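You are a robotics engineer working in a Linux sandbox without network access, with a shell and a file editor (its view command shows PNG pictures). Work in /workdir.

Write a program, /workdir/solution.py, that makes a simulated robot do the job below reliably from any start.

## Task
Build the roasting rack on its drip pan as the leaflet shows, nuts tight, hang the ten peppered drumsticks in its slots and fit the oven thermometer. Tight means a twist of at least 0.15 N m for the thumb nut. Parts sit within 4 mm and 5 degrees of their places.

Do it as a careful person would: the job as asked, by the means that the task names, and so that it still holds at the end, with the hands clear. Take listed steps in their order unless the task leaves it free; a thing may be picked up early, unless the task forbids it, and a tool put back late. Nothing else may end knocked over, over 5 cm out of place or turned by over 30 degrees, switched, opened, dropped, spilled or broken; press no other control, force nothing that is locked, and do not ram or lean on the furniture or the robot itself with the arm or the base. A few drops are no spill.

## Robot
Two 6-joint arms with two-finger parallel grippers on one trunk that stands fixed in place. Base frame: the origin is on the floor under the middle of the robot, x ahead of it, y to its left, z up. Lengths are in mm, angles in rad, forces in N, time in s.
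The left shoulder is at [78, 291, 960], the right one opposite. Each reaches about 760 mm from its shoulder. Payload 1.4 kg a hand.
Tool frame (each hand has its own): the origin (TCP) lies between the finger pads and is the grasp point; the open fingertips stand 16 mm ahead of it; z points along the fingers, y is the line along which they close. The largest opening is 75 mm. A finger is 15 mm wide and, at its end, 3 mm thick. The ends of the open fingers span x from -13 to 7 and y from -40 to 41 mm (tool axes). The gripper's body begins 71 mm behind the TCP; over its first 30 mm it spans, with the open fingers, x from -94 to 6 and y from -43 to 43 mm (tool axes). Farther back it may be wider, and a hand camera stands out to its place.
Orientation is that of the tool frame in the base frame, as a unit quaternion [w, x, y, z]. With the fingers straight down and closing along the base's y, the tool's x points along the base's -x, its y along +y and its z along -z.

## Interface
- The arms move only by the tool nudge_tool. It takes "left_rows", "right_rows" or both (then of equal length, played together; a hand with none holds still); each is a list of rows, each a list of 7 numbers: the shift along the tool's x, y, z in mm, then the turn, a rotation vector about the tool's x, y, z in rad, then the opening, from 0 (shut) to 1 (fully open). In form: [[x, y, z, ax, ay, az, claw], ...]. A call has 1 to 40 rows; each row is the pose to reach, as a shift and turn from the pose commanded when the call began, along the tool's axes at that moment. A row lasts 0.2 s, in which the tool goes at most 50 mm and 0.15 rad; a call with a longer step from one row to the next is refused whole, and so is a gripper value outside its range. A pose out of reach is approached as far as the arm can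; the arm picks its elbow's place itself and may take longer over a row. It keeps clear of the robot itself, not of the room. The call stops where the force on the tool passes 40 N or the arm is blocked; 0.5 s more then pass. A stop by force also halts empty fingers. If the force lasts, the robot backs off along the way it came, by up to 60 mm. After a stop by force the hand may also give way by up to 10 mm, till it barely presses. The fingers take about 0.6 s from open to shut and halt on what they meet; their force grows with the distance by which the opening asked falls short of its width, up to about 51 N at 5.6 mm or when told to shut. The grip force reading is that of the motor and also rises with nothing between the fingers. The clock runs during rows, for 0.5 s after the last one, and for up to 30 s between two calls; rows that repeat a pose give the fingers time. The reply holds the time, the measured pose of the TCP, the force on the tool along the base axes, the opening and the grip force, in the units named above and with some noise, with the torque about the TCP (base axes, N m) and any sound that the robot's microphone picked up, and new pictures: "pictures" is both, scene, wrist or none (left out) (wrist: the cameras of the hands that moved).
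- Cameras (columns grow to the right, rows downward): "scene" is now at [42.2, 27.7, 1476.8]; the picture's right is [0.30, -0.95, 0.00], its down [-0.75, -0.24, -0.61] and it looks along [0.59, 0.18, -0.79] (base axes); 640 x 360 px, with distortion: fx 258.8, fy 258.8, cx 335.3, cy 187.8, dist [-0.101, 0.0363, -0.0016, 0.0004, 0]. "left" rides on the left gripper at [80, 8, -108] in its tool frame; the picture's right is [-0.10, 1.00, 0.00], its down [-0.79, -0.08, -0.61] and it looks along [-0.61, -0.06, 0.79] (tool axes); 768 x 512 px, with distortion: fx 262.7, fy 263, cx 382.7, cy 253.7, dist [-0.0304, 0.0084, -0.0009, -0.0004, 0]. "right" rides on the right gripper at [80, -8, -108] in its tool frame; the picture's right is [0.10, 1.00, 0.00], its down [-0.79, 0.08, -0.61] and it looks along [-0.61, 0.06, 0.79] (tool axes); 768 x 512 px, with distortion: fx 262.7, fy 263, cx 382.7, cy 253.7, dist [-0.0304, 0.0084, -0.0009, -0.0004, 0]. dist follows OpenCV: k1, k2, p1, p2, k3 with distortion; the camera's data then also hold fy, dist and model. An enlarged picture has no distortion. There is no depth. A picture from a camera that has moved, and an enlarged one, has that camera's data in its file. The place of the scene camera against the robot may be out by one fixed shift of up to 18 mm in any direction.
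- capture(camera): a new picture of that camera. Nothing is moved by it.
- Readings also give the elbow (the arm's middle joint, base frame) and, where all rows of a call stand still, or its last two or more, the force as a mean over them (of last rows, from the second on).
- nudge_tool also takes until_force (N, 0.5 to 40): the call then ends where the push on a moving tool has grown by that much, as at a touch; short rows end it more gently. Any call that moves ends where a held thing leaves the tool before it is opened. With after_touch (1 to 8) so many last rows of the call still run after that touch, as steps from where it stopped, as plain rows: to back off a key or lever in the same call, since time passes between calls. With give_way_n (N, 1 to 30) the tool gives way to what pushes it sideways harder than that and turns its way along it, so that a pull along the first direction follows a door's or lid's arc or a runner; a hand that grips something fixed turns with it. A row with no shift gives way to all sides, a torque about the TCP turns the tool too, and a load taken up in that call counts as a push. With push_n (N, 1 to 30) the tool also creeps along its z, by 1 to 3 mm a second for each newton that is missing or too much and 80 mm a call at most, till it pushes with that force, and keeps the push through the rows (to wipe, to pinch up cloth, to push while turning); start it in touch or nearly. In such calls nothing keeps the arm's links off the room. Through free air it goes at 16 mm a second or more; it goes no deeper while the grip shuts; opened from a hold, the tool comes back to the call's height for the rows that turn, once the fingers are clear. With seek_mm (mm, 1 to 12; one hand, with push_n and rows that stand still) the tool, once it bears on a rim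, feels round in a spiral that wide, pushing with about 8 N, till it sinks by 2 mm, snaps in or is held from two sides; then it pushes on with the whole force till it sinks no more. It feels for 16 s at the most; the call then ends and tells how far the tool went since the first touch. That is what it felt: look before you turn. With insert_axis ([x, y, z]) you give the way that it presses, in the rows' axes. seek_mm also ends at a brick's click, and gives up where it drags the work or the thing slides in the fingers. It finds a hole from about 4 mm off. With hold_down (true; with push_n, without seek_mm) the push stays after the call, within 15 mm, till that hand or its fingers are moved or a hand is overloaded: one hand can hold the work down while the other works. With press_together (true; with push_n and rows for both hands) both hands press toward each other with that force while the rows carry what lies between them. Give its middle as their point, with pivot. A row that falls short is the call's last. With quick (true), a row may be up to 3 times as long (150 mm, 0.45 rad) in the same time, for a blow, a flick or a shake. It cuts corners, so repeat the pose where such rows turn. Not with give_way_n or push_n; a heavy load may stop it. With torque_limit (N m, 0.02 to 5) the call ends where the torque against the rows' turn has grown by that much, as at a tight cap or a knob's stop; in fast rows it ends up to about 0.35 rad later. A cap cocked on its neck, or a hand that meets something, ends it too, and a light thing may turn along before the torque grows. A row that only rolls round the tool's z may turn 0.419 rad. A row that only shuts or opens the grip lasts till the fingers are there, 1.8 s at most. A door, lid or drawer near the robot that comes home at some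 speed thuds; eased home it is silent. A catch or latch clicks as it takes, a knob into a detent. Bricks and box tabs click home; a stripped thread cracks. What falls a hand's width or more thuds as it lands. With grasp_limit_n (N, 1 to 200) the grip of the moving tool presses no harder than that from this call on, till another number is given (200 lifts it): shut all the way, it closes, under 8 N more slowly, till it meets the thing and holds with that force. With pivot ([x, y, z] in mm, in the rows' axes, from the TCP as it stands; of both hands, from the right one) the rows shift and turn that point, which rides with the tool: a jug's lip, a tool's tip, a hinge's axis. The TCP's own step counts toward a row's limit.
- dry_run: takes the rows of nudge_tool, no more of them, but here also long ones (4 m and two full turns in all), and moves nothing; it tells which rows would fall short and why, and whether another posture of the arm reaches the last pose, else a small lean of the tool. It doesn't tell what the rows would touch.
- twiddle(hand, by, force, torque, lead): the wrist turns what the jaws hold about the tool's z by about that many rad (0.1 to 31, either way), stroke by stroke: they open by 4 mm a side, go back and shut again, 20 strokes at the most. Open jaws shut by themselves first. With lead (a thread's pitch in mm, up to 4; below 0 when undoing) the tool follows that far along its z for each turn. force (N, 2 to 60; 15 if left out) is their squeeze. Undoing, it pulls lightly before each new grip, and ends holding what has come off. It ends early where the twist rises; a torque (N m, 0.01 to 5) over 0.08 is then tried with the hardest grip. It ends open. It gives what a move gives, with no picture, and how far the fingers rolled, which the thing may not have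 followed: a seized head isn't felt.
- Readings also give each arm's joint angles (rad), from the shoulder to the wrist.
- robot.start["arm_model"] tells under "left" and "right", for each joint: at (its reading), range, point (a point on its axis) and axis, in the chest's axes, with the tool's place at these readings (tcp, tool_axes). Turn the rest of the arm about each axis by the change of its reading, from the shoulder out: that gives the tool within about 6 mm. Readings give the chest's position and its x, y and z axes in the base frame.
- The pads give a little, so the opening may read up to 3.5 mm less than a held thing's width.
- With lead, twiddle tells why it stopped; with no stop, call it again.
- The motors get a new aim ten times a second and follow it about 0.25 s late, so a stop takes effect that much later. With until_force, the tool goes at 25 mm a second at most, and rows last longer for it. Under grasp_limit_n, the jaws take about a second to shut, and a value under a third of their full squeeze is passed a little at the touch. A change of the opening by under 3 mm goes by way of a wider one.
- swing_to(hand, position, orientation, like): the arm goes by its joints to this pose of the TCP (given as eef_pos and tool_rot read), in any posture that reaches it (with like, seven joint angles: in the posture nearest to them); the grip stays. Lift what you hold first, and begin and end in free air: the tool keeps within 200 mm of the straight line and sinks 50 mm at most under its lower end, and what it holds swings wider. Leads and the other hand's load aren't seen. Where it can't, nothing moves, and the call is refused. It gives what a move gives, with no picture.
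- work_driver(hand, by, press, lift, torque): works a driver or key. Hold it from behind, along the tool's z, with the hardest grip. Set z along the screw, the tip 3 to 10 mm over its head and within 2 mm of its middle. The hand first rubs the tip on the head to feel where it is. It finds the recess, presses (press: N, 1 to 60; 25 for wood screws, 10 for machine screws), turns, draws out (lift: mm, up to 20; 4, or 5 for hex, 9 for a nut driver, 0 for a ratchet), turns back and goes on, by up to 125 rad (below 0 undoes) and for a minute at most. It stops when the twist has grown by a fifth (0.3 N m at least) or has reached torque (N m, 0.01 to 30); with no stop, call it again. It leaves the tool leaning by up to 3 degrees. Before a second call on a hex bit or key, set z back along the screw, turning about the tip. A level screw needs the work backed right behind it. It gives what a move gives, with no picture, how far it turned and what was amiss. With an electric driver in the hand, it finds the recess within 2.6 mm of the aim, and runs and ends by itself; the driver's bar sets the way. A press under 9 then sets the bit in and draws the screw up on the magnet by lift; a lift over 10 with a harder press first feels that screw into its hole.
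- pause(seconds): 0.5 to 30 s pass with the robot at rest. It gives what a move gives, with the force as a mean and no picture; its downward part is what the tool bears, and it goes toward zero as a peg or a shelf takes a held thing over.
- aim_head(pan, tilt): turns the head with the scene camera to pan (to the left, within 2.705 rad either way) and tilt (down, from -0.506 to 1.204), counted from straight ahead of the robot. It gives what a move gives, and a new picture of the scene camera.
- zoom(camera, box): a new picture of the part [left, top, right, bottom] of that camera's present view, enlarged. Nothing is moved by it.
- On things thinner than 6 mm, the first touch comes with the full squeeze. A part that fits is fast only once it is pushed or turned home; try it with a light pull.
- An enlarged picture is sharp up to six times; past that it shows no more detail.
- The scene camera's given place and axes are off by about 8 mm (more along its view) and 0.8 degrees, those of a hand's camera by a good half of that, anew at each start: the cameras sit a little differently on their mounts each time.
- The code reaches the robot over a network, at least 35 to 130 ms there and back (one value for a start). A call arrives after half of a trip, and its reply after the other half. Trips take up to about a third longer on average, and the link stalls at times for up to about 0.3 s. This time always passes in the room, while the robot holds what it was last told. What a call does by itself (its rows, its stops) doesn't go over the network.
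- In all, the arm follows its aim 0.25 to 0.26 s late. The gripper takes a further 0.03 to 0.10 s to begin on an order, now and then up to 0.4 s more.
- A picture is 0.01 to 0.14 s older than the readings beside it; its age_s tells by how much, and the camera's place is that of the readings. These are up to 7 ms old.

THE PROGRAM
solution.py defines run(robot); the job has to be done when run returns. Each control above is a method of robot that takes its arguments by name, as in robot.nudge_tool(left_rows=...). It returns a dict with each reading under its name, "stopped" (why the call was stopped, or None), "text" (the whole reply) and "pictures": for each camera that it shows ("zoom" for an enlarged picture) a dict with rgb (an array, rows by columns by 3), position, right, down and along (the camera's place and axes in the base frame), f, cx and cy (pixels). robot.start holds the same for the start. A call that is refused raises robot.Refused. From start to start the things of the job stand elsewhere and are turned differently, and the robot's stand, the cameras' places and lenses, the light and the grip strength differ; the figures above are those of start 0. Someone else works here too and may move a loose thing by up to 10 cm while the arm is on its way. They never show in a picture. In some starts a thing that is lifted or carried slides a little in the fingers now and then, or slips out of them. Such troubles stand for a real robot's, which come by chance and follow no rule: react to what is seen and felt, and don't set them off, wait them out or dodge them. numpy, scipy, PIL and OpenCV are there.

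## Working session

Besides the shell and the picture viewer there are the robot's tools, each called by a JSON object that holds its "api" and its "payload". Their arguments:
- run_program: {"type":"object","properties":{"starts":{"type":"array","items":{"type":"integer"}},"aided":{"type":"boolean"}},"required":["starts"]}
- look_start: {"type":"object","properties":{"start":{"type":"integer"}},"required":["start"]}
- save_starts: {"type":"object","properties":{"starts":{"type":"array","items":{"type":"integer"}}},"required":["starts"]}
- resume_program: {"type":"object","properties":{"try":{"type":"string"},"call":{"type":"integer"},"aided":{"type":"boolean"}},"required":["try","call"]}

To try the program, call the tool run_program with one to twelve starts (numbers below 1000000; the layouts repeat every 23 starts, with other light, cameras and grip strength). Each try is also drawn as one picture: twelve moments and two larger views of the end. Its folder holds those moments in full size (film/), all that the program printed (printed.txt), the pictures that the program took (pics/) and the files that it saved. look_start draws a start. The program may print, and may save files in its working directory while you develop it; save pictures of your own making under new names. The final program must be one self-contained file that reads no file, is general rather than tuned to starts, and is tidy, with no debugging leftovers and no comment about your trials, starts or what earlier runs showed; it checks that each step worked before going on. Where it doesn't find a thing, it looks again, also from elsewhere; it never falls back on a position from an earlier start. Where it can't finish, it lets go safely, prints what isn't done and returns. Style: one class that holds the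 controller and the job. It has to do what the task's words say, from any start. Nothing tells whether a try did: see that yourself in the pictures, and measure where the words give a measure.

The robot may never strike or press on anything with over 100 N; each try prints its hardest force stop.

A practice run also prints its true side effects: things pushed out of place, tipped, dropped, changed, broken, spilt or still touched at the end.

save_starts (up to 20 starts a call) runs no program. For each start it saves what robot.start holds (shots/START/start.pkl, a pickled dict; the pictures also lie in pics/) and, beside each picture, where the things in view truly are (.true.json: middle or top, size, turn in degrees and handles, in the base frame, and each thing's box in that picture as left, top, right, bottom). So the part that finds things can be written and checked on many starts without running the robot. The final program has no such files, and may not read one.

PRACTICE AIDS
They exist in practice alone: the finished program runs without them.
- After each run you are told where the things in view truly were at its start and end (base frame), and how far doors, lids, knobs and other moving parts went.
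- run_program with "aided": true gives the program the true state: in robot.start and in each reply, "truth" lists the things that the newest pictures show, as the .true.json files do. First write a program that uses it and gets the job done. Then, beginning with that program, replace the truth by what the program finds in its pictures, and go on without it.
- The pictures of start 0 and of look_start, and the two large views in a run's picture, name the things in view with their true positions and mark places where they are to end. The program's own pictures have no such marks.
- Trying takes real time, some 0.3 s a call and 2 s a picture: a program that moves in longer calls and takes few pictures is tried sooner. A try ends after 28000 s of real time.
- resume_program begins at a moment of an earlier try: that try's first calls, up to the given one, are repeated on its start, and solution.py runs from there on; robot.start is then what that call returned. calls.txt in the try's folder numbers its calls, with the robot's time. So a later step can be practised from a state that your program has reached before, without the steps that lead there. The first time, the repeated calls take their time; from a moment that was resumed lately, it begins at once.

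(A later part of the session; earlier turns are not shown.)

```bash
cd /workdir/src; cat f_find.py h_job.py z_run.py
```

```text
    # Finding the parts

    def known(self, kind, fitted=False):
        return [part for part in self.parts if part.kind is kind and part.fitted == fitted and part.pose is not None]

    def missing(self, kind):
        return kind.count - sum(part.kind is kind for part in self.parts)

    def occupant(self, kind, goal, fitted=True):
        """The part of this kind that stands at a goal, if any."""
        return next((part for part in self.known(kind, fitted)
                     if part.pose[2, 2] > 0.9 and np.linalg.norm(part.pose[:3, 3] - goal[:3, 3]) < 26), None)

    def forget(self, parts):
        self.parts = [part for part in self.parts if not any(part is other for other in parts)]

    def ground(self, low, high, step=4.0):
        """Spots on whatever a part can lie on, between two corners."""
        x, y = grid(*(np.arange(low[k], high[k], step) for k in (0, 1)))

        def within(half):
            return (np.abs(x) < half[0]) & (np.abs(y) < half[1])

        spots = np.c_[x, y, np.select([within(PAN_HALF), within(MAT_HALF)], [PAN_FLOOR, MAT_TOP], TABLE_TOP)]
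        on_table = placed(inverse(self.table), spots)[:, :2]
        kept = spots[((on_table > TABLE[0]) & (on_table < TABLE[1])).all(1) | within(MAT_HALF)]
        spots = np.vstack([kept] + [spots[within(PLATE_HALF)] * [1, 1, 0] + PLATE_TOP * UP for _ in self.known(PLATE, fitted=True)])
        return spots[distances(spots + 20 * UP, self.obstacles["leaflet"]) > 0]

    def unexplained(self, view, but):
        """The view with the pan's edges and the parts on record, but for these, masked out."""
        walls = np.vstack([rectangle_edges((0, 0, z), np.subtract(PAN_HALF, inward), 4, 10)
                           for z, inward in ((PAN_RIM, 1), (PAN_RIM - 8, 3), (PAN_FLOOR, 7), (MAT_TOP, 2))])
        balls = np.vstack([np.c_[walls[:, :3], np.full(len(walls), 4.5)], np.c_[CORNERS, np.full((4, 2), (770, 18))]])
        balls = balls[in_sight(view.pose[:3, 3], balls[:, :3], self.plate_boxes())]
        balls[:, :3] = placed(self.pan, balls[:, :3])
        for part in self.parts:
            if part.pose is not None and not any(part is other for other in but) and not (part.kind is PLATE and part.fitted):
                balls = np.vstack([balls, part_balls(part.kind, part.pose) + [0, 0, 0, 3 + 12 * (part.kind is PLATE)]])
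        return Record(**{**vars(view), "mask": cover(view.mask.copy(), view, balls[:, :3], balls[:, 3])})

    def plate_boxes(self):
        return [each for plate in self.known(PLATE, fitted=True) for each in part_boxes(PLATE, plate.pose)]

    def sighted(self, view, kind, spots, rests, most, but=()):
        """Fits of parts in a view that are neither on record, but for these, nor in each other's way."""
        others, found = self.boxes(skip=FIXTURES + tuple(but)), []
        spots = spots[in_sight(view.pose[:3, 3], spots + 12 * UP, self.plate_boxes())]
        view = self.unexplained(view, tuple(but) + (tuple(self.known(POST)) if kind is LEG else ()))
        for fit in search(view, kind, spots, rests, self.random, most):
            balls = part_balls(kind, fit.pose)
            if fit.score > 0.33 and fit.share > 0.55 and (distances(balls[:, :3], others) > 0.4 * balls[:, 3]).all():
                found.append(fit)
                others = others + part_boxes(kind, fit.pose)
        return found[:most]

    def take_stock(self, view, kind, spots):
        """Puts the missing parts of a kind that a view shows on record."""
        for rests in (kind.rests[:1], kind.rests) if kind is LEG else (kind.rests,):
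            for fit in self.sighted(view, kind, spots, rests, self.missing(kind)) if self.missing(kind) else ():
                self.parts.append(Record(kind=kind, pose=fit.pose, fitted=False, tight=False, allowance=0))

    def overview(self, kinds):
        """Looks over the table with the head, for the missing parts of these kinds."""
        self.park()
        self.track_site()
        corners = corners_of((*np.subtract(TABLE[0], 25), TABLE_TOP), (*TABLE[1], TABLE_TOP + 40))
        corners = np.vstack([corners, placed(self.table, corners)])
        view = self.panorama(corners)
        for kind in kinds:
            spots = self.ground(corners.min(0), corners.max(0))
            for name, spot in self.vain_spots:
                spots = spots[(np.linalg.norm(spots[:, :2] - spot[:2], axis=1) > 20) | (name != kind.name)]
            self.take_stock(view, kind, spots)

    def aim_hand(self, point, aside=0.0):
        """Brings a hand's camera to where it sees a point from about this far aside; returns that hand, if any."""
        turned_by, lean, distance = grid(np.arange(-90, 91, 15) * DEG, np.arange(-20, 50, 15) * DEG, (200, 260, 320))
        options = []
        for hand in HANDS:
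            way = point - self.shoulder(hand)[:3, 3]
            eyes = self.arms[hand].mount[:3, 3] + distance[:, None] * np.array([-0.35, 0, 0.94])
            tools = frame(point, pointing(np.arctan2(way[1], way[0]) + turned_by, lean)) @ frame(-eyes)
            costs = self.strain(hand, tools[:, None], self.boxes(), FULL_OPENING, least=7.9)
            costs += 2 * np.abs(turned_by - aside) + np.abs(lean) + distance / 200 + np.linalg.norm(way) / 300
            options.append((costs.min(), hand, tools[costs.argmin()]))
        cost, hand, tool = min(options, key=lambda option: option[0])
        if cost == np.inf:
            return None
        self.park(but=hand)
        self.arms[hand].opening = FULL_OPENING
        self.travel(hand, tool)
        return hand

    def find(self, kinds):
        """Looks for the missing parts of these kinds: with the head, then with the hands from all sides, till one of the first is found."""
        if any(self.missing(kind) for kind in kinds):
            self.overview(kinds)
        for y, x, aside in zip(*grid((-430, -200, 0, 200, 430), (150, -90), (-0.8, 0.8))):
            hand = not self.known(kinds[0]) and self.aim_hand(np.array([x, y, MAT_TOP]), aside)
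            if hand:
                view = self.look(hand)
                for kind in kinds:
                    self.take_stock(view, kind, self.ground((x - 170, y - 170), (x + 170, y + 170)))

    def close_look(self, hand, part):
        """Finds a part again from the hand above it; False if it is not near its place on record."""
        kind, view, middle = part.kind, self.look(hand), middle_of(part.kind, part.pose)
        near = self.enlarged(hand, view, surroundings(kind, part.pose, 14))
        fits = [refit(near, kind, part.pose, resting_spread(kind), self.boxes(skip=UNSEEN + (part,)), self.random)]
        if kind in (NUT, THERMOMETER):
            spots = self.ground(middle - 14, middle + 14, 2)
            fits += search(near, kind, spots[np.abs(spots[:, 2] - middle[2]) < 45], kind.rests, self.random, 1)
        scores = pose_scores(near, edge_field(near.soft, near.scale), kind, np.array([fit.pose for fit in fits]), 2.5)
        fit = fits[np.argmax(scores + [fit.share for fit in fits])]
        if fit.share > 0.55:
            part.pose = fit.pose
            return True
        self.track_site()
        for fit in self.sighted(view, kind, self.ground(middle - 130, middle + 130), kind.rests, 1, but=(part,)):
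            part.pose = fit.pose
            return False
        self.vain_spots.append((kind.name, middle))
        self.forget([part])
        raise Trouble("a %s is no longer where it was" % kind.name)

    def sight_plate(self, hand, view):
        """Measures how the plate lies in a hand, from the head, which has not moved since the view. Gives the places of its holes."""
        self.check_grip(hand)
        pose = self.held(hand)
        near = self.enlarged("scene", view, placed(pose, corners_of((-170, -85, 0), (170, 85, 0))))
        fit = refit(near, PLATE, pose, np.diag([3, 3, 2.5, 0.02, 0.02, 0.03]) ** 2, (), self.random)
        if fit.share > 0.5:
            self.arms[hand].hold = inverse(self.tool(hand)) @ fit.pose
        return placed(self.held(hand), HOLES * np.sign(pose[0, 0]))

    def sight_mouth(self, hand, view, place):
        """The held part's place, by where the hand's camera, which has not moved since the view, sees what it slips into or over."""
        kind = self.arms[hand].part.kind
        mouth = shifted(place, kind.depth * UP)
        edges = edges_at(mouth, kind.mouth(placed(inverse(mouth), [view.pose[:3, 3]])[0], 1.5))
        near = self.enlarged(hand, view, placed(mouth, corners_of((-22, -22, -22), (22, 22, 10))))
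        shifts = np.array(grid(*[np.arange(-6, 6.1, 0.5)] * 2, [0])).T
        scores = edge_scores(near, edge_field(near.soft, near.scale), edges_at(frame(shifts), edges))
        fit = fit_edges([near], lambda shift, _: edges_at(frame(shift), edges), [2, 2, 1], (3, 2, 2),
                        shifts[np.argmax(scores - 0.002 * (shifts ** 2).sum(1))])
        if fit.share > 0.5:
            return shifted(place, fit.values)
        self.track_site()
        return place

    def check_hold(self, hand):
        """Measures how the part lies between the fingers; returns the view."""
        self.check_grip(hand)
        arm = self.arms[hand]
        kind, view = arm.part.kind, self.look(hand)
        tool, fingers = self.tool(hand), finger_boxes(arm.width)
        hold = inverse(tool) @ self.held(hand)
        near = self.enlarged(hand, view, surroundings(kind, tool @ hold, 22 if kind is LEG else 10))
        near = Record(**{**vars(near), "pose": inverse(tool) @ view.pose, "mask": None})
        # The part can slide along the pads, most of all downward, and turn about the point where they meet it.
        lever = middle_of(kind, hold) - [0, 0, 8]
        slopes = np.block([[np.eye(3), np.cross(np.eye(3), lever).T], [np.zeros((3, 3)), np.eye(3)]])
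        spread = slopes @ np.diag([1.5, 0.7, 1.5, 0.012, kind.play, 0.02]) ** 2 @ slopes.T
        fit = refit(near, kind, hold, spread, fingers, self.random)
        for slip in range(-6, 40 if kind is LEG else 10, 3) if fit.share < 0.85 else ():
            slipped = fit_part([near], kind, shifted(hold, -slip * tool[2, :3] * [1, 0, 1]), spread, fingers)
            fit = slipped if slipped.share > fit.share + 0.06 else fit
        if fit.share > 0.45:
            arm.hold = fit.pose
        return view

    def sight_fitted(self, part, camera, view):
        """Fits a part that should be in its place, from a camera that has not moved since the view."""
        kind = part.kind
        near = self.enlarged(camera, view, surroundings(kind, part.pose, 12))
        return refit(near, kind, part.pose, np.diag(kind.doubt) ** 2, self.boxes(skip=UNSEEN + (part,)), self.random)

    def rack_view(self):
        self.park()
        return self.survey(placed(self.pan, RACK))

    def confirm(self, part, goal, camera, view=None):
        """Makes sure that a part is in its place; what one camera doubts, the other kind of camera settles."""
        kind, tolerance = part.kind, part.kind.tolerance + part.allowance

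        def miss(fit):
            offset = (fit.pose[:3, 3] - goal[:3, 3]) * [1, 1, kind is not NUT]
            return np.linalg.norm(offset) if fit.share > (0.6 if kind is NUT else 0.5) else np.inf

        fit = self.sight_fitted(part, camera, view or self.look(camera))
        if miss(fit) > tolerance:
            other = "scene" if camera in HANDS else self.aim_hand(placed(part.pose, [kind.holds.heights[0] * UP])[0])
            if other:
                fit = min(fit, self.sight_fitted(part, other, self.rack_view() if other == "scene" else self.look(other)), key=miss)
        if miss(fit) == np.inf:
            self.track_site()
            self.forget([part])
            raise Trouble("a %s is not in its place" % kind.name)
        if miss(fit) > tolerance:
            part.pose, part.fitted, part.allowance = fit.pose, False, part.allowance + 0.4
            raise Trouble("a %s sits %.1f mm off its place" % (kind.name, miss(fit)))
        return fit

    # The job

    def get_ready(self):
        """Finds the kit and measures the errors of both arms."""
        self.parts, self.obstacles = [], {}
        self.site, self.table, self.pan = frame((440, 30, 0)), np.eye(4), np.eye(4)
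        for hand in HANDS:
            pose = self.tool(hand)
            pose[2, 3] = max(pose[2, 3], 1005)
            self.slide(hand, pose, step=30)
        self.park()
        mat, view = self.sight_site()
        self.site, self.head_error, self.leaflet = self.site @ mat, view.error, find_leaflet(view)
        self.balance("scene", [view])
        self.place_room()
        self.move_pan(np.eye(4))
        self.overview((PLATE, DRUMSTICK, LEG, POST, THERMOMETER))
        self.obstacles["holders"] = [box(leg.pose @ frame((0, 0, 9)), (12, 12, 9)) for leg in self.known(LEG) if leg.pose[2, 2] > 0.9]
        self.obstacles["unexplored"] = [block((-210, -600, 700), (600, 600, 920))]
        for hand in HANDS:
            self.calibrate(hand)
            self.park()
        del self.obstacles["unexplored"]
        self.place_room()

    def push_in(self, kind, goal):
        """Fits a leg, a nut or the thermometer, which go into their places from above."""
        hand, tool = self.bring(kind, goal)
        place = self.mate(hand, goal, tool)
        self.confirm(self.let_go(hand, place, fitted=True), place, hand)

    def fit_plate(self, goal):
        """Puts the plate over the four studs, with the head's camera watching it; where a stud stops it, it is tried elsewhere."""
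        on_studs, misses = shifted(goal, STUD_LENGTH * UP), []
        hand, tool = self.bring(PLATE, goal)
        self.travel(hand, shifted(self.carrying(hand, on_studs, tool), 24 * UP))
        self.track_site()
        view = self.face(placed(self.pan, RACK))
        self.sight_plate(hand, view)
        for _ in range(25):
            aim = nudged(on_studs, best_guess(self.random, goal[:3, 3] - view.pose[:3, 3], HOLES, misses))
            for _ in range(4):
                tool = self.carrying(hand, aim, tool)
                self.settle(hand, shifted(tool, 5 * UP), 0, tries=1)
                holes = self.sight_plate(hand, view)
                if np.linalg.norm((holes - placed(aim, HOLES) - 5 * UP) * [1, 1, 0.2], axis=1).max() < 0.75:
                    break
            misses.append((holes - placed(on_studs, HOLES))[:, :2])
            self.plumb(hand, tool, 5, -7)
            if self.sight_plate(hand, view)[:, 2].max() < on_studs[2, 3] - 3:
                self.plumb(hand, tool, -7, -STUD_LENGTH - 6, step=4)
                self.confirm(self.let_go(hand, goal, fitted=True), goal, "scene", self.rack_view())
                self.forget(self.known(THERMOMETER))
                return
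            self.plumb(hand, tool, -7, 14, step=5)
        raise Trouble("the plate does not go over the studs")

    def straightened(self, hand, goal, tool):
        """The tool pose at a slot, leant so that the held drumstick, which does not quite swing free, hangs straight."""
        across = tool[:3, 1]
        tilt = np.cross((tool @ self.arms[hand].hold)[:3, 2], UP) @ across
        tools = np.array([self.carrying(hand, goal, nudged(tool, np.r_[0, 0, 0, share * tilt * across])) for share in (1, 0.7, 0.4, 0)])
        ways = shifted(tools[:, None], np.array([[0, 0, 8], [0, 40 * np.sign(goal[1, 3]), 9]]))
        return tools[np.argmax(np.r_[np.isfinite(self.strain(hand, ways, self.boxes(), 28 + JAW_ROOM, least=1))[:-1], True])]

    def hang_drumstick(self, goal):
        """Slides a drumstick's shank into its slot from the side, and sets its knuckle down on the plate."""
        hand, tool = self.bring(DRUMSTICK, goal)
        arm, outward = self.arms[hand], np.sign(goal[1, 3]) * goal[:3, 1]
        if np.linalg.norm(self.held(hand)[:3, 3] - goal[:3, 3]) < 35:
            tool = self.carrying(hand, goal, self.tool(hand))
        else:
            self.glide(hand, shifted(self.carrying(hand, goal, tool), 62 * outward + 10 * UP))
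            self.check_hold(hand)
            tool = self.straightened(hand, goal, tool)
            self.slide(hand, shifted(tool, 36 * outward + 10 * UP), step=8)
            self.slide(hand, shifted(tool, 8 * UP), step=6)
        self.settle(hand, shifted(tool, 2 * UP), 1.0, [knuckle_of(arm.hold)], height=0.5)
        self.check_grip(hand)
        pose = frame(goal[:3, 3], spin(2, heading_of(tool)))
        self.confirm(self.let_go(hand, pose, fitted=True), goal, hand)

    def done(self, kind, place):
        part = self.occupant(kind, self.pan @ frame(place))
        return part is not None and (kind is not NUT or part.tight)

    def fit(self, kind, place):
        """Does one step of the leaflet."""
        if not self.occupant(kind, self.pan @ frame(place)):
            self.find((NUT, THERMOMETER) if kind is NUT else (kind,))
            if kind is PLATE:
                self.rack_view()
            goal = self.pan @ frame(place)
            if kind is PLATE:
                self.fit_plate(goal)
            elif kind is DRUMSTICK:
                self.hang_drumstick(goal)
            else:
                self.push_in(kind, shifted(goal, THREAD_LENGTH * UP) if kind is NUT else goal)
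        if kind is NUT:
            goal = self.pan @ frame(place)
            self.tighten(self.occupant(NUT, goal), goal)

    def inspect(self):
        """Looks over the finished rack; a part that is not in its place goes off the record of what is done."""
        for kind, place in STEPS[len(CORNERS):]:
            goal = self.pan @ frame(place)
            if self.occupant(kind, goal):
                self.confirm(self.occupant(kind, goal), goal, "scene", self.rack_view())
        self.park()

    def insist(self, step, *arguments):
        """Does a step, and after a trouble clears the hands and does it again."""
        for attempts_left in reversed(range(ATTEMPTS)):
            try:
                return step(*arguments)
            except self.troubles:
                self.recover()
                if not attempts_left:
                    raise

    def complete(self):
        for kind, place in STEPS:
            if not self.done(kind, place):
                self.insist(self.fit, kind, place)

    def work(self):
        try:
            self.insist(self.get_ready)
            self.complete()
            for _ in range(ATTEMPTS):
                with suppress(*self.troubles):
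                    self.inspect()
                    print("The rack is built, with its nuts tight, the drumsticks hung and the thermometer fitted.")
                    return
                self.complete()
            raise Trouble("the rack does not pass its last inspection")
        except self.troubles as trouble:
            left = [kind.name for kind, place in STEPS if not self.done(kind, place)]
            print("Stopped, since %s. Not done: %s." % (trouble, ", ".join("%d %s" % (left.count(name), name) for name in dict.fromkeys(left))))


def run(robot):
    RackBuilder(robot).work()
```

```bash
cd /workdir/src; cat g_handle.py
```

```text
    # Handling

    def backed_off(self, tools, distance):
        """Tool poses drawn back, half along the fingers and half upward."""
        return shifted(tools, distance * unit(UP - tools[..., :3, 2]))

    def awkwardness(self, tools):
        """The camera has to look down on the work, and level jaws are best."""
        return 30 * np.maximum(tools[..., 2, :3] @ CAMERA_AXIS + 0.4, 0) ** 2 + 2 * np.abs(tools[..., 2, 1])

    def hold_costs(self, kind, poses, skip=(), rise=32):
        """For each pose of a part, and each hold of either hand: the cost of that hold, and the tool's pose."""
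        holds = kind.holds
        alike = poses[:, None] @ frame(axes=spin(2, np.arange(kind.alike) * 2 * np.pi / kind.alike))
        tools = alike[:, None] @ holds.tools[:, None]
        widths = np.broadcast_to(holds.widths[:, None], tools.shape[:3])
        likely = (tools[..., 2, 2] < -0.1) & (np.abs(tools[..., 2, 1]) < 0.72) & np.isfinite(holds.costs)[:, None]
        boxes, results = self.boxes(skip=skip), []
        for hand in HANDS:
            costs = np.full(tools.shape[:3], np.inf)
            for k, width in zip(*grid(np.arange(len(poses)), np.unique(holds.widths))):
                chosen = likely[k] & (widths[k] == width)
                if chosen.any():
                    some = tools[k, chosen]
                    ways = np.stack([some, shifted(some, rise * UP), self.backed_off(some, 50)], 1)
                    costs[k, chosen] = self.strain(hand, ways, boxes, width + JAW_ROOM) + self.awkwardness(some)
            best = costs.argmin(2)
            results.append((costs.min(2) + holds.costs / 2, np.take_along_axis(tools, best[..., None, None, None], 2)[:, :, 0]))
        return [np.concatenate(each, 1) for each in zip(*results)]

    def slot_costs(self, goal, skip):
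        """The same for a drumstick in its slot. It swings in the fingers, so every hold leads to the hand's best pose."""
        heading, lean = grid(np.arange(0, 360, 7.5) * DEG, np.arange(0, 80, 10) * DEG)
        tools = knuckle_holds(knuckle_of(goal), heading, lean)
        outside = shifted(tools, (0, 60 * np.sign(goal[1, 3]), 9))
        ways = np.stack([shifted(tools, 7 * UP), outside, self.backed_off(tools, 50)], 1)
        costs = np.array([self.strain(hand, ways, self.boxes(skip=skip), 28 + JAW_ROOM) for hand in HANDS])
        costs += self.awkwardness(tools) + 3 * np.abs(np.cos(heading))
        count = len(DRUMSTICK.holds.costs)
        return np.repeat(costs.min(1), count)[None], np.repeat(tools[costs.argmin(1)], count, 0)[None]

    def stops(self, kind, goal):
        """Poses in which a part can be set down, away from a goal."""
        if kind is LEG:
            sockets = self.pan @ frame(np.c_[CORNERS, np.full(4, PAN_FLOOR)])
            return np.array([socket for socket in sockets if np.linalg.norm(socket - goal) > 10
                             and not self.occupant(LEG, socket) and not self.occupant(LEG, socket, fitted=False)])
        if kind not in (NUT, THERMOMETER):
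            return ()
        spots = np.vstack([self.ground((-120, -520), (121, -519), 30), self.ground((-120, -390), (121, 391), 30)])
        spots = spots[spots[:, 2] < PAN_FLOOR]
        spots = spots[distances(spots + 12 * UP, self.boxes(skip=("ground", "robot"))) > (40 if kind is NUT else 70)]
        spots = spots[np.linalg.norm(spots - goal[:3, 3], axis=1) > 170]
        chosen = []
        for hand, out in zip(*grid(HANDS, (260, 360, 460))) if len(spots) else ():
            reach = np.linalg.norm(spots[:, :2] - self.shoulder(hand)[:2, 3], axis=1)
            chosen.append(np.argmin(np.abs(reach - out) + 0.15 * np.abs(spots[:, 1]) + 500 * (spots[:, 1] * MIRROR[hand] > 0)))
        poses = [posed(kind, spot + height * UP, spin(2, heading * DEG) @ spin(1, tilt * DEG))
                 for spot in spots[sorted(set(chosen))] for tilt, height, headings in kind.rests[:3]
                 for heading in range(0, 360, 30 if tilt % 180 else 360)]
        return np.array(poses + [self.pan @ frame((x, 0, PLATE_TOP)) for x in (-100, -55, 55) if kind is NUT])

    def next_move(self, kind, goal):
        """The first move that takes a part to a goal.

        Where no one hold serves well all the way, the part is set down at stops and taken anew."""
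        astray = self.occupant(kind, goal, fitted=False)
        parts, skip = ([astray], (astray,)) if astray else (self.known(kind), ())
        if not parts:
            raise Trouble("no %s is in sight" % kind.name)
        taking, tools = map(np.concatenate, zip(*(self.hold_costs(kind, part.pose[None], (part,)) for part in parts)))
        if kind is DRUMSTICK:
            (onward,), (ends,) = self.slot_costs(goal, skip)
            taking += [[5.0 * (part.pose[1, 3] * goal[1, 3] < 0)] for part in parts]
            if astray:
                taking, tools = self.slot_costs(shifted(astray.pose, 3 * UP), skip)
        else:
            (onward,), (ends,) = self.hold_costs(kind, goal[None], skip, kind.depth + 14)
        places, final = np.repeat(goal[None], len(onward), 0), np.ones(len(onward), bool)
        stops = self.stops(kind, goal)
        if len(stops) and taking.min() + onward.min() + 2 * REGRASP_COST < (taking + onward).min():
            costs, halts = self.hold_costs(kind, stops, rise=45 if kind is LEG else 32)
            # A part that is set down a step or two off its resting tilt settles by itself.
            runs, offsets = np.arange(len(onward)).reshape(-1, 36), np.array([0] if kind is LEG else [0, 1, -1, 2, -2])
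            steps, askew = np.array([np.roll(runs, offset, 1).ravel() for offset in offsets]), 3 * offsets[:, None] ** 2
            for _ in range(3):
                setting = costs[:, steps] + askew + (costs + onward).min(1)[:, None, None] + REGRASP_COST
                stop, step = np.divmod(setting.reshape(-1, len(onward)).argmin(0), len(offsets))
                better = np.flatnonzero(setting.min((0, 1)) < onward)
                onward[better], places[better], final[better] = setting.min((0, 1))[better], stops[stop[better]], False
                ends[better] = halts[stop[better], steps[step[better], better]]
        which, best = divmod(np.argmin(taking + onward), len(onward))
        if taking[which, best] + onward[best] == np.inf:
            return self.clearing_move(parts)
        return planned(parts[which], best, tools[which, best], ends[best], places[best], final[best])

    def clearing_move(self, blocked):
        """A move that takes a small loose part out of the way of one of these parts."""
        for part in blocked:
            for other in self.known(THERMOMETER) + self.known(NUT):
                stops = self.stops(other.kind, part.pose)
                if other is not part and len(stops) and np.linalg.norm(middle_of(other.kind, other.pose) - part.pose[:3, 3]) < 140:
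                    (taking,), (tools,) = self.hold_costs(other.kind, other.pose[None], (other,))
                    costs, halts = self.hold_costs(other.kind, stops)
                    stop, best = divmod(np.argmin(costs + taking), len(taking))
                    if costs[stop, best] + taking[best] < np.inf:
                        return planned(other, best, tools[best], halts[stop, best], stops[stop], False)
        raise Trouble("no %s is within reach" % blocked[0].kind.name)

    def lift_way(self, hand, kind, pose):
        """Tool poses that lift a part off its pose. A drumstick is drawn up over its thick end till it hangs."""
        tool = self.tool(hand)
        if kind is not DRUMSTICK or pose[2, 2] > 0.7:
            way = shifted(tool, np.linspace(0, kind.lift, kind.lift // 8 + 2)[:, None] * UP)
            return way[np.cumprod(self.margin(hand, self.solve(hand, way)) > 0.02).astype(bool)]
        knuckle = knuckle_of(pose)
        inward, outward = unit((self.shoulder(hand)[:3, 3] - knuckle) * [1, 1, 0]), unit(pose[:3, 2] * [-1, -1, 0])
        pull, aside, lean = grid((0, 30, 60, 90), np.arange(-30, 31, 15) * DEG, np.arange(-10, 50, 10) * DEG)
        ends = knuckle_holds(knuckle + 75 * outward + 162 * UP + pull[:, None] * inward, heading_of(tool) + aside, lean)
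        changes = np.array([difference(end, tool) for end in ends])
        ways = np.array([[nudged(tool, change * share ** np.array([1.6, 1.6, 1, 1, 1, 1])) for share in np.linspace(0, 1, 17)]
                         for change in changes])
        costs = self.strain(hand, ways[:, 2::2], self.boxes(), 28, least=0.5)
        costs += pull / 40 + 2 * np.abs(aside) + np.linalg.norm(changes[:, 3:], axis=1)
        if costs.min() == np.inf:
            raise Trouble("there is no room to lift a drumstick")
        return ways[costs.argmin()]

    def pick_up(self, move):
        """Takes a part as planned; False if it turns out to lie elsewhere."""
        hand, part, kind = move.hand, move.part, move.part.kind
        arm, before = self.arms[hand], part.pose
        self.park(but=hand)
        arm.opening = move.width + JAW_ROOM
        self.travel(hand, self.backed_off(move.tool, 50))
        if not self.close_look(hand, part):
            return False
        grip = frame(move.height * UP)
        shift, (old, new) = (part.pose @ grip - before @ grip)[:3, 3], (before[:3, 2], part.pose[:3, 2])
        if np.linalg.norm(shift) > 10 or old @ new < np.cos(9 * DEG):
            return False
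        yaw = np.cross(old, new)[2] if abs(old[2]) < 0.9 else difference(part.pose, before)[5] * (kind.alike < 8)
        tool = nudged(move.tool, np.r_[shift * [1, 1, 0.5], 0, 0, yaw])
        self.slide(hand, self.backed_off(tool, 8), step=12)
        self.settle(hand, tool, 1.5)
        width = self.set_jaws(hand, 0, kind.squeeze)
        if not -4.5 < width - move.width < 3 or width < 0.4:
            raise Trouble("the fingers shut to %.1f mm on a %s" % (width, kind.name))
        # The pads centre the part and square it up.
        hold = inverse(self.tool(hand)) @ part.pose @ grip
        hold[1, 3] = 0
        squared = hold[1, :3] * (np.abs(hold[1, :3]) > 0.7 if kind is LEG or abs(hold[1, 2]) > 0.7 else [1, 1, 0])
        arm.hold = nudged(hold, np.r_[0, 0, 0, np.cross(hold[:3, :3] @ squared, [0, 1, 0])]) @ inverse(grip)
        arm.source, part.pose = part.pose, None
        try:
            arm.lifted = self.lift_way(hand, kind, arm.source)
        except Trouble:
            part.pose = arm.source
            raise
        arm.part, arm.grip_width = part, width
        self.follow(hand, self.solve(hand, arm.lifted))
        self.check_grip(hand)
        return True

    def check_grip(self, hand):
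        arm = self.arms[hand]
        if arm.width < 0.6 * arm.grip_width:
            name = arm.part.kind.name
            self.forget([arm.part])
            arm.part = None
            raise Trouble("a %s slipped out of the fingers" % name)

    def carrying(self, hand, place, tool):
        """The tool pose, near this one, that puts the held part at a place."""
        arm = self.arms[hand]
        if arm.part.kind is DRUMSTICK:
            return shifted(tool, knuckle_of(place) - knuckle_of(tool @ arm.hold))
        sector = 2 * np.pi / arm.part.kind.alike
        about = (inverse(place) @ tool @ arm.hold)[:2, :2]
        about = np.arctan2(about[1, 0] - about[0, 1], about[0, 0] + about[1, 1])
        about = about if sector < 0.5 else np.round(about / sector) * sector
        return place @ frame(axes=spin(2, about)) @ inverse(arm.hold)

    def let_go(self, hand, pose, fitted=False):
        """Opens the fingers, with the arm's push taken off first, and draws the hand back. Returns the part."""
        arm = self.arms[hand]
        self.slide(hand, self.tool(hand), learn=0)
        part, arm.part = arm.part, None
        part.pose, part.fitted = pose, fitted
        self.draw_back(hand)
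        return part

    def draw_back(self, hand):
        arm = self.arms[hand]
        if arm.opening == 0:
            self.set_jaws(hand, arm.width + JAW_ROOM, 200)
        way = self.solve(hand, self.backed_off(self.tool(hand), np.array([0, 4, 14, 26, 38, 50])[:, None]))
        self.follow(hand, way[np.cumprod(np.isfinite(way).all(1)).astype(bool)])

    def set_down(self, hand, tool, place):
        self.travel(hand, shifted(tool, 25 * UP))
        self.check_grip(hand)
        self.look(hand)
        self.slide(hand, shifted(tool, -3 * UP), step=4, learn=0)
        self.let_go(hand, place)

    def hovering(self, hand, place, tool):
        """The tool pose from which the held part and its place show side by side."""
        kind, tool = self.arms[hand].part.kind, self.carrying(hand, place, tool)
        inward, across = -unit(place[:3, 3] * [1, 1, 0]), unit(tool[:3, 1] * [1, 1, 0])
        aside = np.copysign(26, across @ inward) * across + 20 * (inward - across * (across @ inward))
        share, gap = grid((0, 0.5, 1) if kind is LEG else (0,), np.linspace(8, kind.hover, 6))
        tools = shifted(tool, share[:, None] * aside + (kind.depth + gap[:, None]) * UP)
        joints = self.solve(hand, tools)
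        free = self.margin(hand, joints) > 0.03
        free[free] = self.clearance(hand, joints[free], self.boxes(), self.arms[hand].width) > 3
        return tools[np.argmax(free * (gap + 30 * share))]

    def sink(self, hand, tool, depth):
        """From just over the mouth, lowers the held part as long as it gives way. If it is stopped early, it is lifted out again."""
        levels = [depth + 4, *np.linspace(depth - 7, -6, int(depth / 22) + 2)]
        for start, end, step, lag in zip(levels, levels[1:], (2.5, 5, 5, 5, 5), (3.6, 9, 9, 9, 9)):
            self.plumb(hand, tool, start, end, step)
            self.check_grip(hand)
            height = ((self.tool(hand) - tool) @ self.arms[hand].hold[:, 3])[2]
            if height > end + lag:
                break
        if height > depth / 2 - 0.1:
            self.plumb(hand, tool, end, depth + 7, 7)
        return height <= depth / 2 - 0.1

    def mate(self, hand, place, tool):
        """Lowers the held part into or over its place; where it is stopped at the mouth, it is lifted and tried elsewhere.

        Returns the place as it was found."""
        arm, depth, misses = self.arms[hand], self.arms[hand].part.kind.depth, []
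        for _ in range(4):
            self.travel(hand, self.hovering(hand, place, tool))
            view = self.check_hold(hand)
            seat = self.sight_mouth(hand, view, place)
            self.glide(hand, shifted(self.carrying(hand, seat, tool), (depth + 9) * UP))
            for _ in range(6):
                guess = best_guess(self.random, seat[:3, 3] - view.pose[:3, 3], np.zeros((1, 3)), misses)
                tool = self.carrying(hand, nudged(seat, guess), tool)
                self.settle(hand, shifted(tool, (depth + 4) * UP), 0.6, [arm.hold[:3, 3]], height=0.25)
                misses.append([(self.held(hand) - seat)[:2, 3]])
                if self.sink(hand, tool, depth):
                    return shifted(place, (seat - place)[:3, 3] * [1, 1, 0])
        raise Trouble("a %s does not go into its place" % arm.part.kind.name)

    def bring(self, kind, goal):
        """Picks up a part with a hold that serves at the goal; returns the hand and the tool's pose there."""
        for _ in range(10):
            move = self.next_move(kind, goal)
            if not self.pick_up(move):
                continue
            if move.final:
                return move.hand, move.end
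            if move.part.kind is LEG:
                self.mate(move.hand, move.place, move.end)
                self.let_go(move.hand, move.place)
            else:
                self.set_down(move.hand, move.end, move.place)
        raise Trouble("a %s cannot be got into a hold that serves" % kind.name)

    def put_back(self, hand):
        """Returns the held part to where it was taken from."""
        arm = self.arms[hand]
        self.check_grip(hand)
        if arm.part.kind is LEG and arm.source[2, 2] > 0.9:
            self.mate(hand, arm.source, arm.lifted[0])
        else:
            self.glide(hand, arm.lifted[-1])
            self.follow(hand, self.solve(hand, arm.lifted[::-1]), learn=0)
        self.let_go(hand, arm.source)

    def recover(self):
        """Gets both hands empty and clear of the work."""
        for hand, arm in self.arms.items():
            for _ in range(2):
                with suppress(*self.troubles):
                    if arm.part is not None:
                        self.put_back(hand)
            if arm.part is not None:
                self.forget([arm.part])
                arm.part = None
            with suppress(*self.troubles):
                if arm.opening == 0 or self.clearance(hand, self.joints(hand), self.boxes(), arm.width) < 10:
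                    self.draw_back(hand)
        with suppress(*self.troubles):
            self.park()

    # Screwing

    def stroke_plan(self, nut):
        """The hand, its lean and the two headings of the longest clockwise stroke round a nut on its stud."""
        seated, plans = shifted(nut.pose, (PLATE_TOP - nut.pose[2, 3]) * UP), []
        for hand, lean in zip(*grid(HANDS, np.arange(0, 70, 10) * DEG)):
            way = seated[:3, 3] - self.shoulder(hand)[:3, 3]
            headings = np.arctan2(way[1], way[0]) + np.arange(93, -94, -3) * DEG
            ways = shifted(nut_holds(seated, headings, lean)[:, None], np.array([[4], [12]]) * UP)
            free = np.isfinite(self.strain(hand, ways, self.boxes(skip=(nut,)), NUT_OPENING, least=3))
            free &= self.margin(hand, self.solve(hand, ways)).min(1) > 0.15
            plans += [Record(hand=str(hand), lean=lean, first=headings[start], last=headings[end - 1])
                      for start, end in np.flatnonzero(np.diff(np.r_[0, free, 0])).reshape(-1, 2) if end > start + 4]
        if not plans:
            raise Trouble("no hand can turn a nut")
        return max(plans, key=lambda plan: plan.first - plan.last - 0.8 * plan.lean)

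    def spin_down(self, hand, nut):
        """Spins a nut down its stud with a fingertip that circles on its top, till it sinks no more."""
        angles = np.linspace(0, -4 * np.pi, 25)
        circle = nut.pose[:3, 3] + np.c_[CRANK_RADIUS * np.cos(angles), CRANK_RADIUS * np.sin(angles), np.full(25, NUT_HEIGHT)]
        heading, lean = grid(np.arange(0, 360, 10) * DEG, np.arange(20, 70, 5) * DEG)
        tools = frame(circle, pointing(heading, lean)[:, None]) @ frame(-FINGERTIP)
        ways = shifted(tools[:, [0, 0, 3, 6, 9]], np.array([[22], [-7], [-7], [-7], [-7]]) * UP)
        costs = self.strain(hand, ways, self.boxes(skip=(nut,)), 0) + self.awkwardness(tools[:, 0]) + lean
        if costs.min() == np.inf:
            return
        tools = tools[costs.argmin()]
        self.travel(hand, shifted(tools[0], 22 * UP))
        self.set_jaws(hand, 0, 200)
        self.look(hand)
        self.slide(hand, shifted(tools[0], 8 * UP))
        self.settle(hand, shifted(tools[0], 3 * UP), 1.0, [FINGERTIP], height=0.4)
        self.plumb(hand, tools[0], 3, -3)
        heights = [0]
        for count in (1, 25, 25, 25, 13, 13):
            self.follow(hand, self.solve(hand, shifted(tools[:count], heights[-1] * UP)), learn=0, onward=True, press=CRANK_PUSH)
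            heights.append((self.tool(hand) - tools[0])[2] @ np.r_[FINGERTIP, 1])
            if heights[-1] < heights[1] - THREAD_LENGTH + 0.7:
                break
        self.slide(hand, shifted(self.tool(hand), 14 * UP), learn=0)

    def go_round(self, plan, nut, start, end, step, **options):
        """Swings the tool round a nut from one heading to another; returns how far it ends off the nut's axis."""
        count = int(abs(end - start) / step) + 1
        shares = np.r_[0.4, np.arange(1, count) + 0.2, count, count + 0.4] / (count + 0.4)
        self.follow(plan.hand, self.solve(plan.hand, nut_holds(nut.pose, start + (end - start) * shares, plan.lean)), **options)
        tool = self.tool(plan.hand)
        return np.linalg.norm((tool - nut_holds(nut.pose, heading_of(tool), plan.lean))[:2] @ [-2, 0, 9, 1])

    def stroke(self, plan, nut, idle=None):
        """One clockwise stroke round a nut, which gives the twist read at each of its steps.

        Without the twists of an idle stroke it is idle itself; with them it grips, and ends once the nut is tight."""
        hand, twists = plan.hand, []
        headings = np.linspace(plan.first, plan.last, int((plan.first - plan.last) / 0.4) + 2)
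        self.settle(hand, nut_holds(nut.pose, plan.first, plan.lean), 1.5, tries=2)
        if idle is not None and not 18 < self.set_jaws(hand, 0, STROKE_SQUEEZE) < 27:
            raise Trouble("the fingers miss a nut")
        for k, (start, end) in enumerate(zip(headings, headings[1:])):
            aside = self.go_round(plan, nut, start, end, 0.1, learn=0)
            twists.append(self.arms[hand].torque[2])
            nut.tight = idle is not None and twists[k] > idle[k] + TIGHT_TWIST
            if nut.tight or aside > 5:
                break
        self.set_jaws(hand, NUT_OPENING, 200)
        self.go_round(plan, nut, end, plan.first, 0.3, quick=True)
        return twists + [np.inf] * len(headings)

    def tighten(self, nut, goal):
        """Runs a nut down its stud, and turns it on until it resists a twist well over the one asked for."""
        plan = self.stroke_plan(nut)
        hand = plan.hand
        self.park(but=hand)
        if nut.pose[2, 3] > PLATE_TOP + 2:
            self.spin_down(hand, nut)
        nut.pose = shifted(nut.pose, (PLATE_TOP - nut.pose[2, 3]) * UP)
        self.arms[hand].opening = NUT_OPENING
        self.travel(hand, self.backed_off(nut_holds(nut.pose, plan.first, plan.lean), 28))
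        self.look(hand)
        self.slide(hand, shifted(nut_holds(nut.pose, plan.first, plan.lean), 6 * UP), step=8)
        idle = self.stroke(plan, nut)
        for _ in range(int(50 / (plan.first - plan.last))):
            self.stroke(plan, nut, idle)
            if nut.tight:
                break
        self.draw_back(hand)
        height = self.confirm(nut, goal, "scene", self.rack_view()).pose[2, 3] - PLATE_TOP
        if height > 3 or not nut.tight:
            nut.pose, nut.tight = shifted(nut.pose, height * UP), False
            raise Trouble("a nut does not come tight")
```

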